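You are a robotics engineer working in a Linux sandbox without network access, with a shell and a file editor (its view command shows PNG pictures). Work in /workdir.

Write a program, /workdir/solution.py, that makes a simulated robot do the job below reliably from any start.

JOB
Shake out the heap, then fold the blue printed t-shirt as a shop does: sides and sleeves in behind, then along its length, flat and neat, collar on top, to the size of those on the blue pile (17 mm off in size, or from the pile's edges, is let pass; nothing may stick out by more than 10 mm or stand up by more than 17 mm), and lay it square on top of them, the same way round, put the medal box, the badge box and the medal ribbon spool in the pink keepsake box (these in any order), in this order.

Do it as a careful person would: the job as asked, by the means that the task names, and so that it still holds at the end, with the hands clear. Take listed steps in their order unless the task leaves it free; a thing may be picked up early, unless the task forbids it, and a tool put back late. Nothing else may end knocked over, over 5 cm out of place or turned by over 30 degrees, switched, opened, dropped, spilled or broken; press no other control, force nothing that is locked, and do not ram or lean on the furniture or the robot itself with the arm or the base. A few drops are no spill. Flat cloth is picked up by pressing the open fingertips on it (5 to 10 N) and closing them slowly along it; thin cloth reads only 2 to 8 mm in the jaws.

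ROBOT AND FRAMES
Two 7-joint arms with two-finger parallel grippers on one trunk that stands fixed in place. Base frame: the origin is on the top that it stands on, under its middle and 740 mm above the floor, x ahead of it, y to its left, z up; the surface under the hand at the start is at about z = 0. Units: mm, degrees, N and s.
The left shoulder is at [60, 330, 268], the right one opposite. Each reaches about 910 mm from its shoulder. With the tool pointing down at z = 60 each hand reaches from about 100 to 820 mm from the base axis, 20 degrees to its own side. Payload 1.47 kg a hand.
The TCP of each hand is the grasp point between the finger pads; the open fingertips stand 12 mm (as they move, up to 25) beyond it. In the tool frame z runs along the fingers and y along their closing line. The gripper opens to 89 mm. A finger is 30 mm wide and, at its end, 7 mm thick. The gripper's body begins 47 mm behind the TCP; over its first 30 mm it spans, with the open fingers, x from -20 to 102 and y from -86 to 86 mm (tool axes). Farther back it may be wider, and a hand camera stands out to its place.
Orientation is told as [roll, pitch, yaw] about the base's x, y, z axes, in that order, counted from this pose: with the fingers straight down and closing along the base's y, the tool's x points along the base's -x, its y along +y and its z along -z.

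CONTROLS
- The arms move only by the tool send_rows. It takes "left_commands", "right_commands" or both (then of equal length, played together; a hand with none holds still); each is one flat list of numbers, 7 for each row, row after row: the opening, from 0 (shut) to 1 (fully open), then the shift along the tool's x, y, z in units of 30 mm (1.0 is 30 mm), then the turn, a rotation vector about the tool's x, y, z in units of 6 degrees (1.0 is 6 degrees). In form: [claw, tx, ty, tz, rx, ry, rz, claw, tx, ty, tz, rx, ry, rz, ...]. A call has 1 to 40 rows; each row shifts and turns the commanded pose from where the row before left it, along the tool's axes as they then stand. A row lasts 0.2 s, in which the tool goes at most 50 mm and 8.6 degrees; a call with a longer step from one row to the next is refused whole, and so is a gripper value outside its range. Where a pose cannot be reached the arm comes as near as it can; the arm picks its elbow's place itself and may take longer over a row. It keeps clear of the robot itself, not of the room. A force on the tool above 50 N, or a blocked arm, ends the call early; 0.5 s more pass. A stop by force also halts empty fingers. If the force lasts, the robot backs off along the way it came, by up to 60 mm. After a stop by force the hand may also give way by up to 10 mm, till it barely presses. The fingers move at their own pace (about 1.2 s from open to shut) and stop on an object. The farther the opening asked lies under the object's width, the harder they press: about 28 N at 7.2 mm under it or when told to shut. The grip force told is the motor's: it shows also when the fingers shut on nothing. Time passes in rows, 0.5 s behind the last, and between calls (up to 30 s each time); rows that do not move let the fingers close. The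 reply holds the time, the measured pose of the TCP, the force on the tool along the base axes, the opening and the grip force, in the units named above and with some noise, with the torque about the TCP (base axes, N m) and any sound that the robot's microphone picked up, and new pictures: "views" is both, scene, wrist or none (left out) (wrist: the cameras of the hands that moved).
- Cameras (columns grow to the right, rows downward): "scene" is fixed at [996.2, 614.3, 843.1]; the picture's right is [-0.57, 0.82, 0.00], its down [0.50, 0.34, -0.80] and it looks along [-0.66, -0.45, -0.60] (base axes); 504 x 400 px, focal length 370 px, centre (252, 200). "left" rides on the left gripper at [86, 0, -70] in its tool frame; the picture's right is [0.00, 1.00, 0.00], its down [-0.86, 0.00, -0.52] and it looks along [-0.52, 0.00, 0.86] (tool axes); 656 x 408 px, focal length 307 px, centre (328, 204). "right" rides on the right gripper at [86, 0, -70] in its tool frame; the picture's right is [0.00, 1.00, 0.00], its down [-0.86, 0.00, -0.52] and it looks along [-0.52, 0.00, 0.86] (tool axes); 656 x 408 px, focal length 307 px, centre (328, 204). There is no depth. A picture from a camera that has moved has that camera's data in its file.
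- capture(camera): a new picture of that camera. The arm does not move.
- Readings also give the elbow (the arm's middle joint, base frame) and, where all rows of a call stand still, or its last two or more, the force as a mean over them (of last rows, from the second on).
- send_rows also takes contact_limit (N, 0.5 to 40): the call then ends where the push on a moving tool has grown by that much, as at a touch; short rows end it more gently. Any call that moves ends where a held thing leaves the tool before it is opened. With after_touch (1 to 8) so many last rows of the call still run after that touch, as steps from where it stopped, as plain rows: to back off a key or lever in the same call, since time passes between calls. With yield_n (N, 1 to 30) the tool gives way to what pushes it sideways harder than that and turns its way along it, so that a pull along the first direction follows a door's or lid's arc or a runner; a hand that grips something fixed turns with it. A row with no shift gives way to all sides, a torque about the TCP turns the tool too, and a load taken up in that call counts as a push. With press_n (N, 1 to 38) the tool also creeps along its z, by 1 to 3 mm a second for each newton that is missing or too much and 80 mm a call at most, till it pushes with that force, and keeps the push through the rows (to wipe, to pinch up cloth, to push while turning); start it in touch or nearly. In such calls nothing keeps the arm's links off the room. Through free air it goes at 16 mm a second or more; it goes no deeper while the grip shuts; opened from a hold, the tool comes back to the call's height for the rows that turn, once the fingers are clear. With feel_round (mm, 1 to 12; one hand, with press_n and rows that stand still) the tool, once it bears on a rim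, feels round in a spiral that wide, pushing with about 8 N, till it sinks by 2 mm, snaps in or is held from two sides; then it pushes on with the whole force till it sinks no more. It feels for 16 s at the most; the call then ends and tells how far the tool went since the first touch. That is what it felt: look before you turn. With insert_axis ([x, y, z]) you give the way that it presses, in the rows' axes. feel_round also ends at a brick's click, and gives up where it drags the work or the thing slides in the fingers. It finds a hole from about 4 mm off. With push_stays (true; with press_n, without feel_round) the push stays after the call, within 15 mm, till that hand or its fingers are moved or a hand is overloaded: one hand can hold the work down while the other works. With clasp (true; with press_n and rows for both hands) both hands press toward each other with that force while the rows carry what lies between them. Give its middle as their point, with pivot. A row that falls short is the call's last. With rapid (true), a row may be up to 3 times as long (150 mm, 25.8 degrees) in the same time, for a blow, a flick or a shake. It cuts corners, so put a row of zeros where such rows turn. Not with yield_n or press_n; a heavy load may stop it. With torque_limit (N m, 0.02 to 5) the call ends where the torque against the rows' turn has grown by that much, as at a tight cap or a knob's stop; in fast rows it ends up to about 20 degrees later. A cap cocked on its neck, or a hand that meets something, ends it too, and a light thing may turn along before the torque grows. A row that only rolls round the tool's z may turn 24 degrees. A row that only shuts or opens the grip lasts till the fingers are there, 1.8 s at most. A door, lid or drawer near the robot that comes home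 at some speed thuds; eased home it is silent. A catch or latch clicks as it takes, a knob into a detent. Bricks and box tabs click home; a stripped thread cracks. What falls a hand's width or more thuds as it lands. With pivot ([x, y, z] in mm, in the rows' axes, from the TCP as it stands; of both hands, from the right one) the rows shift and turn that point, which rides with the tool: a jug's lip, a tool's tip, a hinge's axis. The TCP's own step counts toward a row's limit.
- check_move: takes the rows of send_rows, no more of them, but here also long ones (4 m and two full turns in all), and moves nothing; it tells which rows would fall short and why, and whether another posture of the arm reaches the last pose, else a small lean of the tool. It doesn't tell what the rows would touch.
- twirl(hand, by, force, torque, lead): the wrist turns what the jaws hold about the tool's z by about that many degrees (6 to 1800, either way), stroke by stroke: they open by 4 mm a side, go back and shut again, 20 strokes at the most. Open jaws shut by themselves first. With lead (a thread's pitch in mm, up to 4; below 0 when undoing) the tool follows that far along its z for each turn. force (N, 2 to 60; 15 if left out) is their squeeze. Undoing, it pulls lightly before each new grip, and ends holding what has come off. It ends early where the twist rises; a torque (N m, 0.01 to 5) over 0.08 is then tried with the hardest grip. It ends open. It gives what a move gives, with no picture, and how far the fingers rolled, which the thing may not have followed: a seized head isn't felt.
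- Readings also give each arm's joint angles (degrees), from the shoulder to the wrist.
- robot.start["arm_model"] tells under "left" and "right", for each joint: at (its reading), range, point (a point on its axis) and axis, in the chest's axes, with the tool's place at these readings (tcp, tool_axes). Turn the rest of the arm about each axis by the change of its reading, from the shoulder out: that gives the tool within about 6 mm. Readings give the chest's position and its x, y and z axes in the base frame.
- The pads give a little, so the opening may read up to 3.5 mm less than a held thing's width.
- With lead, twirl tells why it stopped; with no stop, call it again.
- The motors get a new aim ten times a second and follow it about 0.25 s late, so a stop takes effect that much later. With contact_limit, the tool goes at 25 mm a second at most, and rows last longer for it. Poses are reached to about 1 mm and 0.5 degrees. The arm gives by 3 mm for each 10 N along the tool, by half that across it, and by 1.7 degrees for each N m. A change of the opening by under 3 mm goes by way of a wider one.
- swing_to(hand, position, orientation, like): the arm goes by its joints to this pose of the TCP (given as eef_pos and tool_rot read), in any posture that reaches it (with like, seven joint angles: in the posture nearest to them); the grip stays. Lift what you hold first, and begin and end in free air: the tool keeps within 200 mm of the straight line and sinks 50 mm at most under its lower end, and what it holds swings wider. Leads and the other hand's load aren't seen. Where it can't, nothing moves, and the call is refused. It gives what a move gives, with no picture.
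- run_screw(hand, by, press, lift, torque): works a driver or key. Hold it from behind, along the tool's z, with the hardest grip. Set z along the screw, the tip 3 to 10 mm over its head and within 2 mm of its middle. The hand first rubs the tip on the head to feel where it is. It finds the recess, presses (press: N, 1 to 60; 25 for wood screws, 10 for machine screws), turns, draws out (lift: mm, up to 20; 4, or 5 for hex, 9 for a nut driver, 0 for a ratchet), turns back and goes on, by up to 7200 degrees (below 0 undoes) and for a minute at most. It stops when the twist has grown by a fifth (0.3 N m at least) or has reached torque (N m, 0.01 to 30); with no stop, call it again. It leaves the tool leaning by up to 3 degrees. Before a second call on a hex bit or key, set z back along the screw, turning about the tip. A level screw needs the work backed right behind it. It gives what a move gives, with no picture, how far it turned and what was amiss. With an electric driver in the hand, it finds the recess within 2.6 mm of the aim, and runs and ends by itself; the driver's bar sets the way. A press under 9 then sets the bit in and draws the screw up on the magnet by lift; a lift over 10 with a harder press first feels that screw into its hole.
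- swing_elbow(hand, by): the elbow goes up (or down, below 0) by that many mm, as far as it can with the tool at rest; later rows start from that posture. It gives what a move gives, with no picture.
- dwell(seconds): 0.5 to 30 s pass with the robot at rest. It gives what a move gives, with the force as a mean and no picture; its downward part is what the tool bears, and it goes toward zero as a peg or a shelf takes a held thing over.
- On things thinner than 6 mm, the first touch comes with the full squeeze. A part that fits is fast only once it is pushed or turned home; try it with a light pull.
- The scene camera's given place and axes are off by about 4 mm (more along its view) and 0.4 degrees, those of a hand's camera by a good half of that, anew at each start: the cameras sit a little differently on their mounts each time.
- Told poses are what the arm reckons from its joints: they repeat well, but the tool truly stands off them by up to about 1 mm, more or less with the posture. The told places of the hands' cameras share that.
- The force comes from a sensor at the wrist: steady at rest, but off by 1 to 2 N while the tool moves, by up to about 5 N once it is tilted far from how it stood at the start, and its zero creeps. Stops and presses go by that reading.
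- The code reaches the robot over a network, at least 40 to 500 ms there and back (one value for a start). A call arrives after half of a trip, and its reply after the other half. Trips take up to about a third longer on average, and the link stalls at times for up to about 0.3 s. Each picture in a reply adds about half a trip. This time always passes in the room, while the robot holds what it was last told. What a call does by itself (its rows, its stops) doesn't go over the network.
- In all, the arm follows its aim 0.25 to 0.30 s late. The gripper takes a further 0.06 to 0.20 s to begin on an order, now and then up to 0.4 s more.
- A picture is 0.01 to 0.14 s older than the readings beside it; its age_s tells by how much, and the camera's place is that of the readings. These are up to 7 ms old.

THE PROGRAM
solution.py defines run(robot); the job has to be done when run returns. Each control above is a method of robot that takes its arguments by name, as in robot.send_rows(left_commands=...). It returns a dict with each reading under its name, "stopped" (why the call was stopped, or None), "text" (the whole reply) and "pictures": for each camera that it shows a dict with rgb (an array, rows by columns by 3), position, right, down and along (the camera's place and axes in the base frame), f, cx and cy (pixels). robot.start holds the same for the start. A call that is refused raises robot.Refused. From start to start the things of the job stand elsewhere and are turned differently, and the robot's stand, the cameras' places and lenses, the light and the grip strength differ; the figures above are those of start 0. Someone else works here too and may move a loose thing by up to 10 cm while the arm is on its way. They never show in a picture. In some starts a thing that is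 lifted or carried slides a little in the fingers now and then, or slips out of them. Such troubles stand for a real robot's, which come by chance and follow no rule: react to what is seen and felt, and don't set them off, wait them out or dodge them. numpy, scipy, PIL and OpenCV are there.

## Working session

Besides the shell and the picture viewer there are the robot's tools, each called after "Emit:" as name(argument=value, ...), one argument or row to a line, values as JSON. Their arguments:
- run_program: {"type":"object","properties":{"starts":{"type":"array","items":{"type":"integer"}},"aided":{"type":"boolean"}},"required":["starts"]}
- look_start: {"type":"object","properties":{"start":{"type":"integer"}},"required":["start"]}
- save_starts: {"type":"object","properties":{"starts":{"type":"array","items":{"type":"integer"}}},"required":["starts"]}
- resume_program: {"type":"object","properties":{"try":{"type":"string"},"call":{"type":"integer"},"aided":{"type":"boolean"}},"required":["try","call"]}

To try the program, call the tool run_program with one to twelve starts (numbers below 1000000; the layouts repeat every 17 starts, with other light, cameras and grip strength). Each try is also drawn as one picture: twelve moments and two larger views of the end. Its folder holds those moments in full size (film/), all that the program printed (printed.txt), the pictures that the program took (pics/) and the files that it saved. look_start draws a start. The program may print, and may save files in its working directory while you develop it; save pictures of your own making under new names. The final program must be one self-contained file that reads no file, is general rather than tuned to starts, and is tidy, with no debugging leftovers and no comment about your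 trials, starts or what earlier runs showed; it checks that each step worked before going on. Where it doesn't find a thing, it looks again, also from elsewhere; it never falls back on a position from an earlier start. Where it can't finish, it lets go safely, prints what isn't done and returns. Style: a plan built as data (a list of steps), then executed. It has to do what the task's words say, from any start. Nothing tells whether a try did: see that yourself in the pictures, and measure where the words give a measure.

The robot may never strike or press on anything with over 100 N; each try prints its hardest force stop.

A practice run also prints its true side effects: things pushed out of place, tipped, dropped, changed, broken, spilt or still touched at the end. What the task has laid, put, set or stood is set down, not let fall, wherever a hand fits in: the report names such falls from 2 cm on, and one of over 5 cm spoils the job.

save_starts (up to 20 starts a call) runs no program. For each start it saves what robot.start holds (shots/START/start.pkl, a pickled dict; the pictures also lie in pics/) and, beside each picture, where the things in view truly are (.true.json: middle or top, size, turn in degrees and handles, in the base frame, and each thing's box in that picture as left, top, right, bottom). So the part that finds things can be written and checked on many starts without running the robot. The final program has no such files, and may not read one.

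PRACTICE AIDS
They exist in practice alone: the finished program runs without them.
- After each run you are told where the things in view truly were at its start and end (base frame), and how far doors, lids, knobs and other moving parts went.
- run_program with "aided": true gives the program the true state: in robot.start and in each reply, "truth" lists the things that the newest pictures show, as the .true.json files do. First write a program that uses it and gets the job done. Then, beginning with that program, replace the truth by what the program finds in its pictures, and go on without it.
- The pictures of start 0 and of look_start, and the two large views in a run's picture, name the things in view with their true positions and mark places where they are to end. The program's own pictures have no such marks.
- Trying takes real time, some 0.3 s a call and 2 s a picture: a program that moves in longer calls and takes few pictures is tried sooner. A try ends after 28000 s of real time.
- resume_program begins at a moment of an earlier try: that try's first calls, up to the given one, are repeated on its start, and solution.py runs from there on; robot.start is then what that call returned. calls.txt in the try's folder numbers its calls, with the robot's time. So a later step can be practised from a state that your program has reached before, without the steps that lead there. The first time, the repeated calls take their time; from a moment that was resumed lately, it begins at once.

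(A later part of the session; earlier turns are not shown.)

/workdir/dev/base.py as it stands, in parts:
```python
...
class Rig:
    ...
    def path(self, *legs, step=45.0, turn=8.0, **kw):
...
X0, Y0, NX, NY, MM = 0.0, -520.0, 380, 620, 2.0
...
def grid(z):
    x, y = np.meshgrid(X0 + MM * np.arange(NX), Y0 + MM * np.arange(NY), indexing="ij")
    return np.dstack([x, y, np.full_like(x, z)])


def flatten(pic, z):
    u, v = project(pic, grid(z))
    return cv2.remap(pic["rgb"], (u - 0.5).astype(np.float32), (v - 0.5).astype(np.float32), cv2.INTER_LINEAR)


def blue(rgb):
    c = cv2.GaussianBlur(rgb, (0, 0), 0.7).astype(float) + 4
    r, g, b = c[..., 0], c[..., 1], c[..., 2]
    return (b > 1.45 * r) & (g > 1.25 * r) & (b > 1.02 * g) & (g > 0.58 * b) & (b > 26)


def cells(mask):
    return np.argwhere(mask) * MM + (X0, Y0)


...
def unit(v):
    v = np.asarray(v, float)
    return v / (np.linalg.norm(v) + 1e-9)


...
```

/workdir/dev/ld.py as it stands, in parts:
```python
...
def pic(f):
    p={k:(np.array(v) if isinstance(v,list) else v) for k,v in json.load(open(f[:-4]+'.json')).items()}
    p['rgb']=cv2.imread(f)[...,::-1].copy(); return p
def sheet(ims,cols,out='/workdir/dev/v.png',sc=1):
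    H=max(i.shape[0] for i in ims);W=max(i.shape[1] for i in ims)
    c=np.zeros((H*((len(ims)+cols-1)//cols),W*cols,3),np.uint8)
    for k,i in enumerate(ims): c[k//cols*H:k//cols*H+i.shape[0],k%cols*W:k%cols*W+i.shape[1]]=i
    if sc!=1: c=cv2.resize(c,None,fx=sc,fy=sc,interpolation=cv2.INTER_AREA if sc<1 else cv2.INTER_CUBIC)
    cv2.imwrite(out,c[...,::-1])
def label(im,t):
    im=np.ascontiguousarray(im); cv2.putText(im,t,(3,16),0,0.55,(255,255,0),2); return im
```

```bash
cd /workdir; ls; ls dev runs; cat dev/base.py
```

```text
dev
pics
runs
shots
solution.py
start0
dev:
base.py
cat.py
e1.py
e2.py
e3.py
e4.py
kin.py
ld.py
m_left0.png
m_left1.png
m_right0.png
m_right1.png
m_scene0.png
m_scene1.png
mock.py
mont.py
tab.py
tv.py
v.png

runs:
002_start1
003_start0
004_start4
004_start5
004_start7
004_start8
005_start0
005_start13
005_start14
005_start3
005_start5
005_start7
005_start8
006_start0
006_start13
006_start14
006_start3
006_start5
006_start8
007_start0
007_start1
007_start11
007_start13
007_start14
007_start15
007_start3
007_start4
import time
import numpy as np
import cv2
from scipy.spatial.transform import Rotation as Rot

DOWN = np.diag([-1.0, 1.0, -1.0])
HANDS = ("left", "right")


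def orient(roll=0.0, pitch=0.0, yaw=0.0):
    return Rot.from_euler("xyz", [roll, pitch, yaw], degrees=True).as_matrix() @ DOWN


def angles(R):
    return Rot.from_matrix(R @ DOWN.T).as_euler("xyz", degrees=True)


class Halt(Exception):
    pass


class Rig:
    def __init__(self, robot):
        self.robot = robot
        self.last = robot.start
        self.pos, self.rot, self.claw = {}, {}, {}
        for h in HANDS:
            self.sync(h)
            w = self.last[h + "_gripper_width"]
            self.claw[h] = 0.0 if self.last[h + "_grip_force"] > 5 else min(1.0, w / 88.8)

    def sync(self, h):
        self.pos[h] = np.array(self.last[h + "_eef_pos"], float)
        self.rot[h] = orient(*self.last[h + "_tool_rot"])

    def rows(self, h, poses):
        p, R, out = self.pos[h], self.rot[h], []
        for q, S, c in poses:
            out += [float(c), *(R.T @ (q - p) / 30), *(np.degrees(Rot.from_matrix(R.T @ S).as_rotvec()) / 6)]
            p, R = q, S
        return [float(v) for v in out]

    def play(self, tracks, **kw):
        n = len(next(iter(tracks.values())))
        views = kw.pop("views", None)
        for i in range(0, n, 40):
            args = {h + "_commands": self.rows(h, t[i:i + 40]) for h, t in tracks.items()}
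            if views and i + 40 >= n:
                args["views"] = views
            self.last = self.robot.send_rows(**args, **kw)
            short = "out of reach" in self.last["text"]
            for h, t in tracks.items():
                self.pos[h], self.rot[h], self.claw[h] = t[i:i + 40][-1]
                off = np.linalg.norm(self.pos[h] - self.last[h + "_eef_pos"])
                if self.last["stopped"] or short or "press_n" in kw or off > 25:
                    self.sync(h)
            if short:
                show(self, "SHORT")
                raise Halt("short")
            if self.last["stopped"]:
                if "contact_limit" not in kw:
                    show(self, "STOP " + self.last["stopped"][:110])
                    raise Halt(self.last["stopped"])
                break
        return self.last

    def path(self, *legs, step=45.0, turn=8.0, **kw):
        hands = [h for h in HANDS if any(h in leg for leg in legs)]
        now = {h: (self.pos[h], self.rot[h], self.claw[h]) for h in hands}
        tracks = {h: [] for h in hands}
        for leg in legs:
            goal, n = {}, leg.get("n", 1)
            for h in hands:
                g = tuple(leg.get(h, ())) + (None,) * 3
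                goal[h] = tuple(now[h][k] if g[k] is None else np.array(g[k], float) for k in range(3))
                rv = Rot.from_matrix(now[h][1].T @ goal[h][1]).as_rotvec()
                n = max(n, int(np.ceil(np.linalg.norm(goal[h][0] - now[h][0]) / leg.get("step", step) - 1e-6)),
                        int(np.ceil(np.degrees(np.linalg.norm(rv)) / turn - 1e-6)))
            for h in hands:
                (p, R, c), (q, S, d) = now[h], goal[h]
                rv = Rot.from_matrix(R.T @ S).as_rotvec()
                for k in range(1, n + 1):
                    tracks[h].append((p + (q - p) * k / n, R @ Rot.from_rotvec(rv * k / n).as_matrix(), float(c + (d - c) * k / n)))
            now = goal
        return self.play(tracks, **kw)


def shirt(g):
    for t in (g.last.get("truth") or []):
        if t.get("name") == "blue printed t-shirt":
            return t


def I(v):
    return str(np.round(np.array(v)).astype(int).tolist()).replace(" ", "")


def show(g, tag=""):
    r = g.last
    s = " ".join(f"| {h[0]} {I(r[h+'_eef_pos'])} {I(r[h+'_tool_rot'])} F{I(r[h+'_wrist_force'])} w{r[h+'_gripper_width']} e{int(r[h+'_elbow'][0])}" for h in HANDS)
    t = shirt(g)
    LOG.write(f"{tag} t {r['time_s']} wall {time.time() - T0:.0f} {s}\n")
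    if t:
        LOG.write(f"      c {I(t['centre'])} own {I(t['own_corners'])} neck {I(t['neck'])} top {t['top_z']} open {t['lies_open']}\n")
    for l in r["text"].split("\n"):
        if "reach" in l or "sound" in l or "short" in l:
            LOG.write("      !! " + l[:200] + "\n")
    LOG.flush()


import os
T0 = time.time()
if "/runs/" in os.getcwd():
    LOG = open("log.txt", "w")
    LOG.write(time.ctime() + "\n")
    START = int(os.getcwd().split("start")[-1].split("_")[0])

X0, Y0, NX, NY, MM = 0.0, -520.0, 380, 620, 2.0


def project(pic, P):
    d = np.asarray(P, float) - pic["position"]
    z = np.maximum(d @ np.asarray(pic["along"]), 1e-6)
    return pic["cx"] + pic["f"] * (d @ np.asarray(pic["right"])) / z, pic["cy"] + pic["f"] * (d @ np.asarray(pic["down"])) / z


def grid(z):
    x, y = np.meshgrid(X0 + MM * np.arange(NX), Y0 + MM * np.arange(NY), indexing="ij")
    return np.dstack([x, y, np.full_like(x, z)])


def flatten(pic, z):
    u, v = project(pic, grid(z))
    return cv2.remap(pic["rgb"], (u - 0.5).astype(np.float32), (v - 0.5).astype(np.float32), cv2.INTER_LINEAR)


def blue(rgb):
    c = cv2.GaussianBlur(rgb, (0, 0), 0.7).astype(float) + 4
    r, g, b = c[..., 0], c[..., 1], c[..., 2]
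    return (b > 1.45 * r) & (g > 1.25 * r) & (b > 1.02 * g) & (g > 0.58 * b) & (b > 26)


def cells(mask):
    return np.argwhere(mask) * MM + (X0, Y0)


from scipy import ndimage as ndi
SG = {"left": 1, "right": -1}
OTHER = {"left": "right", "right": "left"}
FAST = dict(step=80, turn=16, rapid=True)


def unit(v):
    v = np.asarray(v, float)
    return v / (np.linalg.norm(v) + 1e-9)


def wrist_gap(h, p, R):
    d = np.asarray(p, float) - 247 * R[:, 2] - (60, 330 * SG[h], 268)
    along = d @ R[:, 2]
    return np.hypot(along, np.linalg.norm(d - along * R[:, 2]) - 76)


def pose(h, p, yaw=180.0):
    """Tool pose with the fingertips at p, leaning no more than the arm's reach asks for."""
    p = np.asarray(p, float)
    out = unit([p[0] - 60, p[1] - 330 * SG[h], 0])
    best = None
    for lean in sorted(range(-40, 86), key=abs):
        S = Rot.from_rotvec(np.radians(lean) * np.cross(out, (0, 0, 1))).as_matrix() @ orient(0, 0, yaw)
        gap = wrist_gap(h, p - 25 * S[:, 2], S)
        miss = max(0, 235 - gap, gap - 600)
        if best is None or miss < best:
            best, R = miss, S
        if miss == 0:
            break
    return p - 25 * R[:, 2], R


def tip(g, h):
    return g.pos[h] + 25 * g.rot[h][:, 2]


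def yaw_for(direction):
    """Yaw at which the jaws close along this direction."""
    return np.degrees(np.arctan2(direction[1], direction[0])) % 180 + 90
```

```bash
cd /workdir; cat dev/e4.py; cat dev/ld.py dev/tv.py dev/mock.py dev/kin.py dev/tab.py
```

```text
def shake(g, hands, amp=80, n=2):
    p = {h: g.pos[h].copy() for h in hands}
    lo = {h: (p[h] - (0, 0, amp),) for h in hands}; hi = {h: (p[h],) for h in hands}
    g.path(*([lo, hi] * n), hi, step=149, rapid=True)

def cloth(pics, z=6):
    m = np.zeros((NX, NY), bool)
    for pic in pics:
        m |= blue(flatten(pic, z))
    G = grid(0)
    m &= ~((G[..., 1] > PILE[1] - 135) & (G[..., 0] > PILE[0] - 150))
    m = ndi.binary_opening(m, iterations=1)
    L, n = ndi.label(m)
    return ndi.binary_fill_holes(L == 1 + np.argmax(np.bincount(L.ravel())[1:]))

def inward(P, c, r=45):
    near = P[np.linalg.norm(P - c, axis=1) < r]
    return unit(near.mean(0) - c) if len(near) else unit(P.mean(0) - c)

def pinch(g, spots, w=0.4, lift=60, keep={}):
    """spots: hand -> (xy, yaw)"""
    at = lambda z, c=None: {h: (*pose(h, (*xy, z), yaw), c) for h, (xy, yaw) in spots.items()}
    g.path({**at(130, w), **keep}, at(60), **FAST)
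    if START % 2:
        g.path(at(1.5), step=30)
    else:
        g.path(at(4), step=30)
    show(g, "pressed")
    g.path({h: (None, None, 0.0) for h in spots}, {h: (g.pos[h] + (0, 0, lift),) for h in spots}, step=30); show(g, "pinched")

def look(g):
    g.path({h: ((400, 150 * SG[h] + 50, 470), orient(0, 24, 180), 1.0) for h in HANDS}, views="wrist", **FAST); show(g, "look")
    return cells(cloth(g.last["pictures"].values()))

def spread_lay(g, d0, yaws, yc=50):
    def both(x, z, d, y=yc):
        return {q: pose(q, (x, y + d / 2 * SG[q], z), yaws[q]) for q in HANDS}
    g.path(both(470, 450, d0)); show(g, "both up")
    g.path({q: (g.pos[q] + (0, 130 * SG[q], 0),) for q in HANDS}, contact_limit=3, step=5); show(g, "taut " + str(g.last["stopped"])[:60])
    d = np.linalg.norm(tip(g, "left") - tip(g, "right"))
    LOG.write(f"dist {d:.0f}\n")
    g.path(both(470, 450, d - 8))
    shake(g, HANDS); show(g, "shaken")
    g.path(both(560, 420, d - 4), both(480, 260, d - 4), both(320, 50, d - 4), both(220, 12, d - 4)); show(g, "laid")
    g.path({q: (None, None, 0.45) for q in HANDS}, {q: (g.pos[q] + (0, 0, 90),) for q in HANDS}); show(g, "free")

def main(g):
    global PILE
    r = g.path({h: ((380, 160 * SG[h] + 80, 400), orient(0, 0, 90 * SG[h])) for h in HANDS}, {h: ((420, 170 * SG[h] + 80, 480), orient(0, 30, 180)) for h in HANDS}, views="wrist", **FAST); show(g, "look")
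    PILE = (lambda P: P[P[:, 1] > 270].mean(0))(cells(blue(flatten(r["pictures"]["left"], 50))))
    m = cloth([r["pictures"]["left"]]) & cloth([r["pictures"]["right"]])
    P = cells(m)
    share = ndi.uniform_filter(m.astype(float), 45)
    rim = m & ~ndi.binary_erosion(m)
    c = cells(rim)[np.argmin(share[rim])]
    u = inward(P, c)
    LOG.write(f"lobe {c} {u}\n")
    h = "left" if c[1] > 60 else "right"
    yaw = {h: yaw_for((-u[1], u[0]))}
    pinch(g, {h: (c + 20 * u, yaw[h])}, keep={OTHER[h]: pose(OTHER[h], (420, 100 - 330 * SG[h], 450))})
    yc = 120
    for k in range(3):
        o = OTHER[h]; s = SG[h]
        g.path({h: pose(h, (*tip(g, h)[:2], 300), yaw[h])}, {h: pose(h, (520, yc, 580)), o: pose(o, (420, yc - 330 * s, 450))}, **FAST)
        shake(g, [h]); show(g, "shaken")
        g.path({h: pose(h, (580, yc, 540))}, {h: pose(h, (420, yc, 330))}, {h: pose(h, (220, yc + 10 * s, 70)), o: ((480, yc - 170 * s, 400), orient(0, 25, 180), 1.0)}, views="wrist", step=60, turn=12, rapid=True); show(g, "laid")
        yaw[h] = 180
        P = cells(cloth([g.last["pictures"][o]]))
        d = np.linalg.norm(P - tip(g, h)[:2], axis=1) - 1000 * (P[:, 0] < 300)
        c = P[np.argmax(d)]
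        u = inward(P, c)
        LOG.write(f"tail {c} u {u.round(2)} len {d.max():.0f}\n")
        yaw[o] = yaw_for((-u[1], u[0]))
        done = k == 2 or d.max() > 415 or (k == 1 and d.max() > 390)
        if not done:
            g.path({h: pose(h, (*tip(g, h)[:2], 20))}, {h: (None, None, 0.45)}, {h: pose(h, (260, yc + 60 * s, 150))}, {h: pose(h, (420, yc + 280 * s, 400))}, **FAST)
        pinch(g, {o: (c + 20 * u, yaw[o])})
        h = o
        if done:
            break
    g.path({q: pose(q, (*tip(g, q)[:2] + (0, 70 * SG[q]), 200), yaw[q]) for q in HANDS})
    spread_lay(g, 340, {"left": 180, "right": 180})
    for k in range(2):
        P = look(g)
        own = np.array(shirt(g)["own_corners"])[:, :2]
        pair = own[:2] if START % 4 < 2 else own[2:]
        pair = pair[np.argsort(-pair[:, 1])]
        e = unit(pair[0] - pair[1])
        spots = {q: (c + 22 * inward(P, c), yaw_for((-e[1], e[0]) if START >= 8 else e)) for q, c in zip(HANDS, pair)}
        if np.linalg.norm(pair[0] - pair[1]) < 190:
            LOG.write("pair too close\n"); return
        pinch(g, spots)
        rot = np.degrees(np.arctan2(-e[0], e[1]))
        spread_lay(g, 225 if START % 4 < 2 else 280, {q: spots[q][1] - rot for q in HANDS})
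    look(g)

def run(robot):
    g = Rig(robot)
    try:
        main(g)
    except Exception:
        import traceback
        LOG.write(traceback.format_exc()); LOG.flush(); print("FAILED")
import json,cv2,numpy as np,glob,sys
sys.path.insert(0,'/workdir/dev')
def pic(f):
    p={k:(np.array(v) if isinstance(v,list) else v) for k,v in json.load(open(f[:-4]+'.json')).items()}
    p['rgb']=cv2.imread(f)[...,::-1].copy(); return p
def sheet(ims,cols,out='/workdir/dev/v.png',sc=1):
    H=max(i.shape[0] for i in ims);W=max(i.shape[1] for i in ims)
    c=np.zeros((H*((len(ims)+cols-1)//cols),W*cols,3),np.uint8)
    for k,i in enumerate(ims): c[k//cols*H:k//cols*H+i.shape[0],k%cols*W:k%cols*W+i.shape[1]]=i
    if sc!=1: c=cv2.resize(c,None,fx=sc,fy=sc,interpolation=cv2.INTER_AREA if sc<1 else cv2.INTER_CUBIC)
    cv2.imwrite(out,c[...,::-1])
def label(im,t):
    im=np.ascontiguousarray(im); cv2.putText(im,t,(3,16),0,0.55,(255,255,0),2); return im
import sys; sys.path.insert(0,'/workdir/dev')
from ld import *; from base import *
def top(run,n,z=5):
    fs=glob.glob(f'/workdir/runs/{run}/pics/{n}_[lr]*.png'); F=[flatten(pic(f),z).astype(float) for f in fs]
    if len(F)==1: return F[0].astype(np.uint8)
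    ok=[ndi.binary_erosion(f.max(2)>55,iterations=2)+1e-3 for f in F]
    return ((F[0]*ok[0][...,None]+F[1]*ok[1][...,None])/(ok[0]+ok[1])[...,None]).astype(np.uint8)
def nums(run): return sorted({f.split('/')[-1][:3] for f in glob.glob(f'/workdir/runs/{run}/pics/*_[lr]*.png')})
if __name__=='__main__':
    ims=[]
    for run in sys.argv[3:]:
        N=nums(run)[2:]; k=int(sys.argv[1])
        for n in N[:k]: ims.append(label(top(run,n)[30:360,110:450].copy(),run[9:]+' '+n))
        ims+=[ims[0]*0]*(k-len(N[:k]))
    sheet(ims,int(sys.argv[1]),sc=float(sys.argv[2]))
"""dry run: kinematic stand-in that replays stored pictures, to catch coding errors and over-long rows"""
import sys,os,pickle,runpy,numpy as np,json
sys.path.insert(0,'/workdir/dev')
from ld import pic
from base import orient,angles,Rot
class R:
    class Refused(Exception): pass
    def __init__(s,n,pics):
        s.start=pickle.load(open(f'/workdir/shots/{n}/start.pkl','rb'))
        s.start['truth']=json.load(open(f'/workdir/shots/{n}/pics/000_scene.true.json'))['things']
        s.r=dict(s.start); s.pics=pics
    def send_rows(s,left_commands=None,right_commands=None,views=None,rapid=False,**k):
        r=dict(s.r)
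        if left_commands and right_commands: assert len(left_commands)==len(right_commands)
        for h,c in (('left',left_commands),('right',right_commands)):
            if not c: continue
            c=np.array(c).reshape(-1,7); assert len(c)<=40
            p=np.array(r[h+'_eef_pos']);Q=orient(*r[h+'_tool_rot'])
            for w in c:
                assert 0<=w[0]<=1 and np.linalg.norm(w[1:4])*30<=(150 if rapid else 50) and np.linalg.norm(w[4:])*6<=(25.8 if rapid else 8.6),w
                p=p+Q@w[1:4]*30;Q=Q@Rot.from_rotvec(np.radians(w[4:]*6)).as_matrix()
            r[h+'_eef_pos']=list(p);r[h+'_tool_rot']=list(angles(Q));r[h+'_gripper_width']=max(2.7,88.8*w[0]);n=len(c)
        r['time_s']=round(r['time_s']+.6+.2*n,1); r['pictures']=s.pics if views else {}
        s.r=r; return r
    def dwell(s,seconds): return s.r
    def capture(s,camera): return dict(s.r,pictures=s.pics)
if __name__=='__main__':
    n=int(sys.argv[1]); os.makedirs(f'/tmp/runs/mock_start{n}',exist_ok=True)
    pics={h:pic(f'/workdir/{sys.argv[2]}_{h}.png') for h in ('left','right')}
    os.chdir(f'/tmp/runs/mock_start{n}')
    r=R(n,pics); runpy.run_path('/workdir/solution.py')['run'](r); print('ok, robot time',r.r['time_s'])
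import pickle,numpy as np
from scipy.spatial.transform import Rotation as Rot
import sys; sys.path.insert(0,'/workdir/dev')
from base import orient
S=pickle.load(open('/workdir/shots/0/start.pkl','rb'))
def fk(h,q):
    m=S['arm_model'][h]; R=np.eye(3); t=np.zeros(3); P=[];A=[]
    for k in range(7):
        p=np.array(m['point'][k]);a=np.array(m['axis'][k]);a/=np.linalg.norm(a)
        P.append(R@p+t);A.append(R@a)
        Q=Rot.from_rotvec(a*np.radians(q[k]-m['at'][k])).as_matrix()
        t=t+R@(p-Q@p);R=R@Q
    o=np.array([0,0,268.])
    return R@np.array(m['tcp'])+t+o,R@np.array(m['tool_axes']).T,np.array(P)+o,np.array(A)
def ik(h,q,p,R,it=30):
    q=np.array(q,float);rg=np.array(S['arm_model'][h]['range'])
    for _ in range(it):
        t,Q,P,A=fk(h,q)
        e=np.r_[p-t,200*Rot.from_matrix(R@Q.T).as_rotvec()]
        J=np.vstack([np.cross(A,t-P).T,200*A.T])
        Ji=J.T@np.linalg.inv(J@J.T+100*np.eye(6))
        nul=np.zeros(7);nul[2]=-0.1*np.radians(q[2])
        dq=Ji@e+(np.eye(7)-Ji@J)@nul
        dq*=min(1,0.2/np.abs(dq).max())
        q=np.clip(q+np.degrees(dq),rg[:,0],rg[:,1])
    return q,np.linalg.norm(e[:3]),np.degrees(np.linalg.norm(e[3:])/200)
def follow(h,wps,q=None):
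    q=S['arm_model'][h]['at'] if q is None else q
    for p,a in wps:
        t,Q,_,_=fk(h,q);R=orient(*a);rv=Rot.from_matrix(Q.T@R).as_rotvec();w=0
        for s in np.linspace(0,1,13)[1:]:
            q,e,r=ik(h,q,t+(np.array(p)-t)*s,Q@Rot.from_rotvec(rv*s).as_matrix(),10);w=max(w,e)
        print(h,p,a,'q',q.round(0),'err %.0f %.1f worst %.0f'%(e,r,w),'elbow',fk(h,q)[2][3].round(),'wrist',fk(h,q)[2][4].round())
    return q
if __name__=='__main__':
    print(fk('left',[34.1,25.6,-14.4,21.7,8.4,133.0,-153.4])[0])
    follow('right',[((400,-150,350),(0,20,-90)),((400,-100,330),(0,80,-120)),((400,50,330),(0,80,-120)),((400,50,150),(0,70,-120)),((400,0,700),(0,70,-120)),((400,0,800),(0,80,-120)),((450,-50,550),(0,60,-90)),((150,-50,20),(0,45,-90)),((650,-50,20),(0,45,-90))])
    follow('left',[((400,150,350),(0,20,90)),((400,100,330),(0,80,120)),((400,50,700),(0,70,120)),((450,250,550),(0,60,90)),((450,250,20),(0,45,90)),((200,250,20),(0,0,90)),((650,250,20),(0,45,90))])
import json,pickle,numpy as np
for i in range(17):
    T={}
    for cam in ['scene','left','right']:
        for t in json.load(open(f'shots/{i}/pics/000_{cam}.true.json'))['things']:
            k=t['name']
            if k=='folded blue t-shirt': k+=str(int(t['centre'][2]>28))
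            T[k]=t
    s=T['blue printed t-shirt']
    print(i,'heap',s['centre'],s['top_z'],s['lies_open'],'neck',s['neck'],'own',s['own_corners'])
    print('    ',' | '.join(f"{n} {[int(v) for v in T[k]['centre']]} {int(T[k]['yaw'])}" for k,n in [('folded blue t-shirt1','top'),('folded blue t-shirt0','low'),('shirt board','brd'),('shirt tub','tub'),('pink keepsake box','pink'),('keepsake board','kb'),('medal box','med'),('badge box','bad'),('medal ribbon spool','spo')] if k in T))
    if i<3: print([ (k,T[k].get('size')) for k in T])
```

View /workdir/start0/pics/000_scene.png

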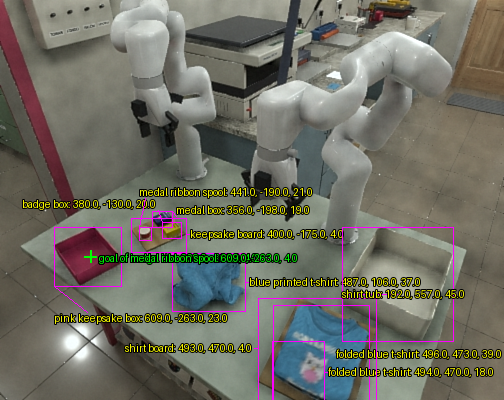

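```bash
cd /workdir; python3 dev/tv.py 4 0.8 007_start15 007_start14 007_start1 007_start4 2>&1 | tail -3; ls runs/007_start15/pics | tr '\n' ' '; python3 -c "
import json
for t in json.load(open('shots/0/pics/000_scene.true.json'))['things']: print(t)
print([k for k in json.load(open('shots/0/pics/000_scene.true.json'))])"
```

```text
000_left.json 000_left.png 000_right.json 000_right.png 000_scene.json 000_scene.png 001_left.json 001_left.png 001_right.json 001_right.png 009_left.json 009_left.png 009_right.json 009_right.png 019_left.json 019_left.png 019_right.json 019_right.png 030_left.json 030_left.png 030_right.json 030_right.png 046_left.json 046_left.png 046_right.json 046_right.png 060_left.json 060_left.png 060_right.json 060_right.png 074_left.json 074_left.png 074_right.json 074_right.png {'name': 'blue printed t-shirt', 'centre': [487.0, 106.0, 37.0], 'corners': [[578.0, 151.0, 23.0], [444.0, 211.0, 6.0], [362.0, 135.0, 3.0], [487.0, 19.0, 6.0]], 'top_z': 117.0, 'own_corners': [[480.0, 64.0, 1.0], [461.0, 114.0, 2.0], [485.0, 208.0, 1.0], [546.0, 67.0, 1.0]], 'lies_open': 0.19, 'neck': [469.0, 148.0, 41.0], 'box': [172, 253, 245, 311]}
{'name': 'medal box', 'centre': [356.0, -198.0, 19.0], 'size': [40.0, 55.0, 22.0], 'yaw': 70.0, 'tilt': 0, 'foot_top_z': [8.0, 30.0], 'box': [152, 211, 172, 227]}
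{'name': 'keepsake box', 'top': [609.0, -263.0, 4.0], 'size': [124.0, 164.0], 'yaw': -13.0}
{'name': 'badge box', 'centre': [380.0, -130.0, 20.0], 'size': [36.0, 50.0, 24.0], 'yaw': 70.0, 'tilt': 0, 'foot_top_z': [8.0, 32.0], 'box': [162, 222, 181, 238]}
{'name': 'medal ribbon spool', 'centre': [441.0, -190.0, 21.0], 'size': [36.0, 36.0, 26.0], 'yaw': 70.0, 'tilt': 0, 'foot_top_z': [8.0, 34.0], 'box': [139, 227, 151, 240]}
{'name': 'folded blue t-shirt', 'centre': [496.0, 473.0, 39.0], 'size': [189.0, 229.0, 21.0], 'yaw': 98.0, 'tilt': 0, 'foot_top_z': [29.0, 50.0], 'box': [273, 305, 369, 400]}
{'name': 'keepsake board', 'centre': [400.0, -175.0, 4.0], 'size': [130.0, 140.0, 8.0], 'yaw': 70.0, 'tilt': 0, 'foot_top_z': [0.0, 8.0], 'box': [131, 218, 186, 252]}
{'name': 'folded blue t-shirt', 'centre': [494.0, 470.0, 18.0], 'size': [189.0, 229.0, 21.0], 'yaw': 96.0, 'tilt': 0, 'foot_top_z': [8.0, 29.0], 'box': [272, 341, 324, 400]}
{'name': 'shirt board', 'centre': [493.0, 470.0, 4.0], 'size': [210.0, 260.0, 8.0], 'yaw': 97.0, 'tilt': 0, 'foot_top_z': [0.0, 8.0], 'box': [258, 298, 376, 400]}
{'name': 'pink keepsake box', 'centre': [609.0, -263.0, 23.0], 'size': [130.0, 170.0, 45.0], 'yaw': -13.0, 'tilt': 0, 'foot_top_z': [0.0, 45.0], 'box': [54, 227, 121, 286]}
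{'name': 'shirt tub', 'centre': [192.0, 557.0, 45.0], 'size': [215.0, 275.0, 90.0], 'yaw': 90.0, 'tilt': 0, 'foot_top_z': [0.0, 90.0], 'box': [342, 227, 453, 341]}
['time_s', 'things']
```

View /workdir/dev/v.png

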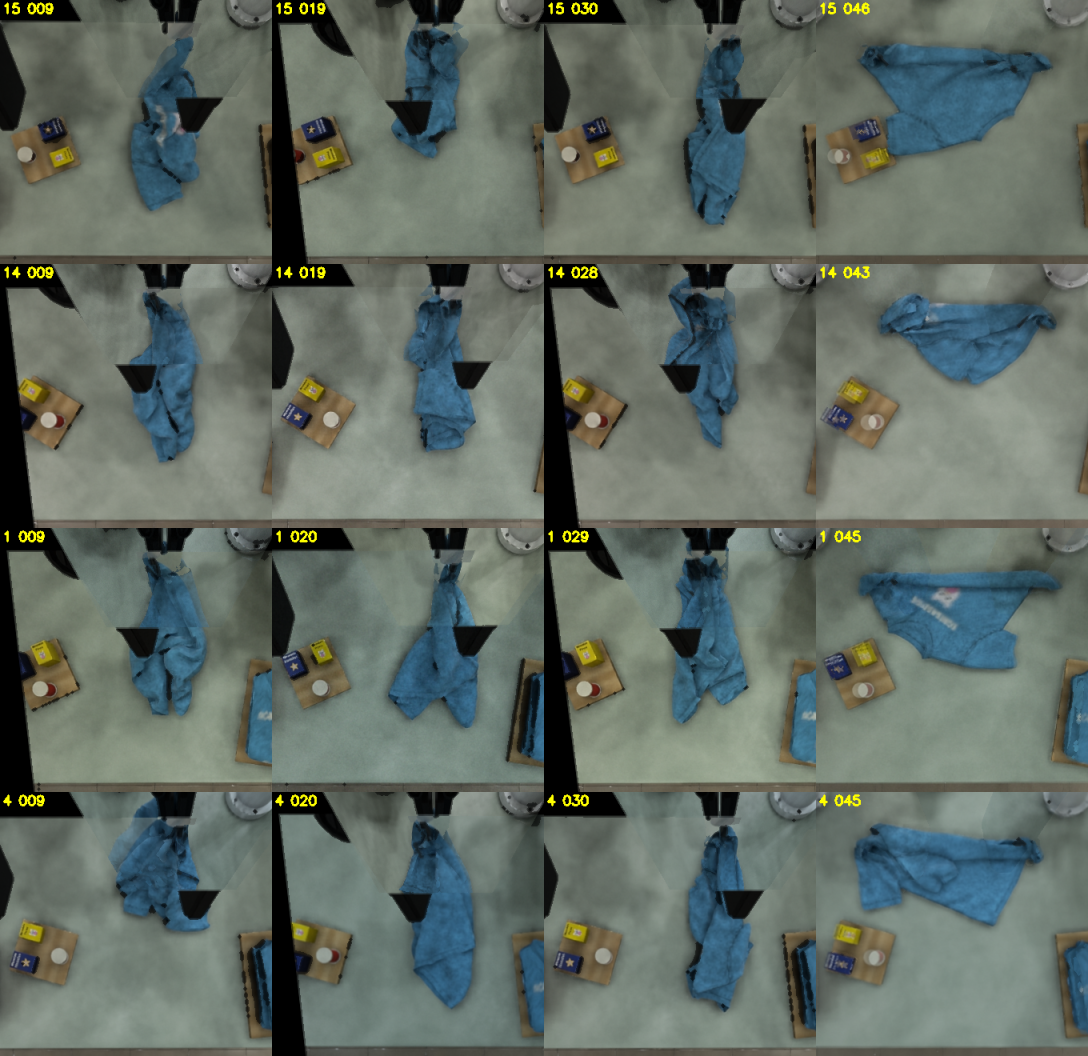

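```bash
mkdir -p /workdir/src; cd /workdir; cat > dev/m1.py <<'EOF'
import sys; sys.path.insert(0,'/workdir/dev')
from ld import *; from base import *
from scipy.spatial import cKDTree
FINGER=np.array([[.38,.15],[.33,.37],[.45,.68],[1.0,.68],[.83,.52],[.74,.47],[.50,.14]])
def clear(pic):
    m=np.full(pic['rgb'].shape[:2],255,np.uint8)
    for s in (1,-1): cv2.fillPoly(m,[np.int32(FINGER*(s,1)*pic['f']+(pic['cx'],pic['cy']))],0)
    return m
def survey(pics,z=3):
    seen=[flatten(dict(p,rgb=clear(p)),z)>250 for p in pics]
    F=[flatten(p,z) for p in pics]
    n=np.sum(seen,0); votes=np.sum([blue(f)&s for f,s in zip(F,seen)],0)
    rgb=(np.sum([f*s[...,None].astype(float) for f,s in zip(F,seen)],0)/np.maximum(n,1)[...,None]).astype(np.uint8)
    fill=[ndi.binary_fill_holes(blue(f)|~s) for f,s in zip(F,seen)]
    m=np.all(fill,0)&(n>0)
    G=grid(0); m&=~((G[...,1]>300)&(G[...,0]>380))
    m=ndi.binary_opening(m,iterations=1); L,k=ndi.label(m)
    return ndi.binary_fill_holes(L==1+np.argmax(np.bincount(L.ravel())[1:])),rgb
HALF=[(0,20),(30,16),(57,0),(140,43),(254,119),(205,188),(163,178),(163,430),(0,430)]
def template(half,step=6):
    poly=np.array(list(half)+[(-u,v) for u,v in half[-2:0:-1]],float)
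    P=[];N=[]
    for a,b in zip(poly,np.roll(poly,-1,0)):
        n=max(1,round(np.linalg.norm(b-a)/step)); e=unit(b-a)
        P+=[a+(b-a)*(k+.5)/n for k in range(n)]; N+=[(e[1],-e[0])]*n
    return poly,np.array(P),np.array(N)
def outline(m):
    f=cv2.GaussianBlur(m.astype(np.float32),(0,0),1.0)
    c=max(cv2.findContours(cv2.resize(f,None,fx=2,fy=2).__gt__(.5).astype(np.uint8),cv2.RETR_EXTERNAL,cv2.CHAIN_APPROX_NONE)[0],key=len)[:,0,::-1]
    C=ndi.gaussian_filter1d((c-.5)*MM/2+(X0,Y0),1.5,axis=0,mode='wrap')
    t=ndi.gaussian_filter1d(C,4,axis=0,order=1,mode='wrap'); t/=np.linalg.norm(t,axis=1)[:,None]
    N=np.c_[t[:,1],-t[:,0]]
    if np.sum((C-C.mean(0))*N)<0: N=-N
    return C+.5*N,N
def cx(P): return P[...,0]+1j*P[...,1]
def idx(Z): return np.clip(np.rint((Z.real-X0)/MM).astype(int),0,NX-1),np.clip(np.rint((Z.imag-Y0)/MM).astype(int),0,NY-1)
def match(m,half=HALF,held=None,top=6):
    poly,TP,TN=template(half); tp,tn=cx(TP),cx(TN)
    C,N=outline(m); c,n=cx(C),cx(N)
    if held is not None:
        k=C[:,0]>held; C,c,n=C[k],c[k],n[k]
    near=cKDTree(C).query(grid(0)[...,:2].reshape(-1,2))[1].reshape(NX,NY)
    right=(TP[:,0]>=0)
    r=(n[::12,None]/tn[right][None,::2]).ravel(); t=(c[::12,None]-r.reshape(len(c[::12]),-1)*tp[right][None,::2]).ravel()
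    left=~right
    r2=(n[::12,None]/tn[left][None,::2]); t=np.r_[t,(c[::12,None]-r2*tp[left][None,::2]).ravel()]; r=np.r_[r,r2.ravel()]
    def agree(r,t,tol,k=1):
        Z=r[:,None]*tp[::k]+t[:,None]; j=near[idx(Z)]
        d=np.abs(Z-c[j]); a=(r[:,None]*tn[::k]*n[j].conj()).real
        return np.exp(-(d/tol)**2)*np.clip((a-.6)/.3,0,1),Z,j
    s=agree(r,t,10,2)[0].sum(1); k=np.argsort(-s)[:400]; r,t=r[k],t[k]
    for tol in (14,12,10,8,7,6):
        w,Z,j=agree(r,t,tol); zc=(w*Z).sum(1)/(w.sum(1)+1e-9); nn=r[:,None]*tn
        J=np.stack([nn.real,nn.imag,((1j*(Z-zc[:,None]))*nn.conj()).real/100],-1); e=((c[j]-Z)*nn.conj()).real
        x=np.linalg.solve(np.einsum('hk,hki,hkj->hij',w,J,J)+.3*np.eye(3),np.einsum('hk,hki,hk->hi',w,J,e)[...,None])[...,0]
        q=np.exp(1j*x[:,2]/100); r=r*q; t=(t-zc)*q+zc+x[:,0]+1j*x[:,1]
    w,Z,j=agree(r,t,6)
    body=np.zeros((260,280),np.uint8); cv2.fillPoly(body,[np.int32((poly+(280,40))/2)],1); body=cv2.dilate(body,np.ones((7,7)))
    M=cx(cells(m)[::9]); U=(M-t[:,None])/r[:,None]
    out=1-body[np.clip((U.imag+40)/2,0,259).astype(int),np.clip((U.real+280)/2,0,279).astype(int)]
    if held is not None: out=out*(M.real>held)
    out=out.sum(1)*9*MM*MM
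    s=6*w.sum(1)-out/60
    res=[]
    for k in np.argsort(-s):
        if all(np.abs(Z[k]-Z[o['k']]).mean()>25 for o in res): res.append(dict(k=k,r=r[k],t=t[k],w=w[k],s=s[k],out=out[k],Z=Z[k]))
        if len(res)==top: break
    return res
def draw(rgb,res,sc=1.5):
    im=cv2.resize(rgb,None,fx=sc,fy=sc,interpolation=cv2.INTER_CUBIC)
    for z,w in zip(res['Z'],res['w']):
        cv2.circle(im,(int(((z.imag-Y0)/MM+.5)*sc),int(((z.real-X0)/MM+.5)*sc)),1,(0,255,0) if w>.4 else (255,0,0),-1)
    return im[int(20*sc):int(360*sc),int(110*sc):int(460*sc)].copy()
if __name__=='__main__':
    ims=[]
    for run,n in [(15,'046'),(15,'060'),(15,'074'),(14,'043'),(14,'056'),(14,'069'),(1,'045'),(1,'059'),(4,'045'),(11,'045'),(13,'044'),(-3,'027')]:
        d=f'/workdir/runs/007_start{run}' if run>0 else f'/workdir/runs/006_start{-run}'
        m,rgb=survey([pic(f) for f in glob.glob(f'{d}/pics/{n}_[lr]*.png')])
        t=time.time(); R=match(m,held=265)
        print(run,n,'%.1fs'%(time.time()-t),'area',m.sum()*4,[(int(r['s']),int(r['out'])) for r in R[:4]])
        ims.append(label(draw(rgb,R[0],1.0),f'{run} {n}'))
    sheet(ims,4)
EOF
python3 dev/m1.py
```

```text
15 046 0.3s area 84276 [(424, 0), (286, 2088), (281, 0), (274, 1044)]
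15 060 0.2s area 99036 [(454, 0), (417, 72), (362, 0), (277, 1152)]
15 074 0.2s area 105308 [(459, 0), (422, 0), (366, 0), (261, 36)]
14 043 0.2s area 56592 [(206, 0), (206, 0), (195, 0), (194, 0)]
14 056 0.2s area 52780 [(261, 0), (237, 0), (236, 0), (229, 0)]
14 069 0.2s area 57432 [(247, 468), (246, 0), (227, 504), (226, 360)]
1 045 0.2s area 77660 [(413, 36), (248, 252), (233, 0), (229, 72)]
1 059 0.2s area 83736 [(240, 0), (234, 0), (222, 0), (213, 0)]
4 045 0.2s area 76784 [(476, 0), (334, 396), (225, 6840), (114, 7452)]
11 045 0.2s area 75680 [(251, 720), (246, 540), (238, 0), (220, 0)]
13 044 0.2s area 66896 [(286, 252), (282, 288), (223, 540), (218, 0)]
-3 027 0.2s area 60688 [(329, 396), (292, 1260), (275, 2880), (219, 36)]
```

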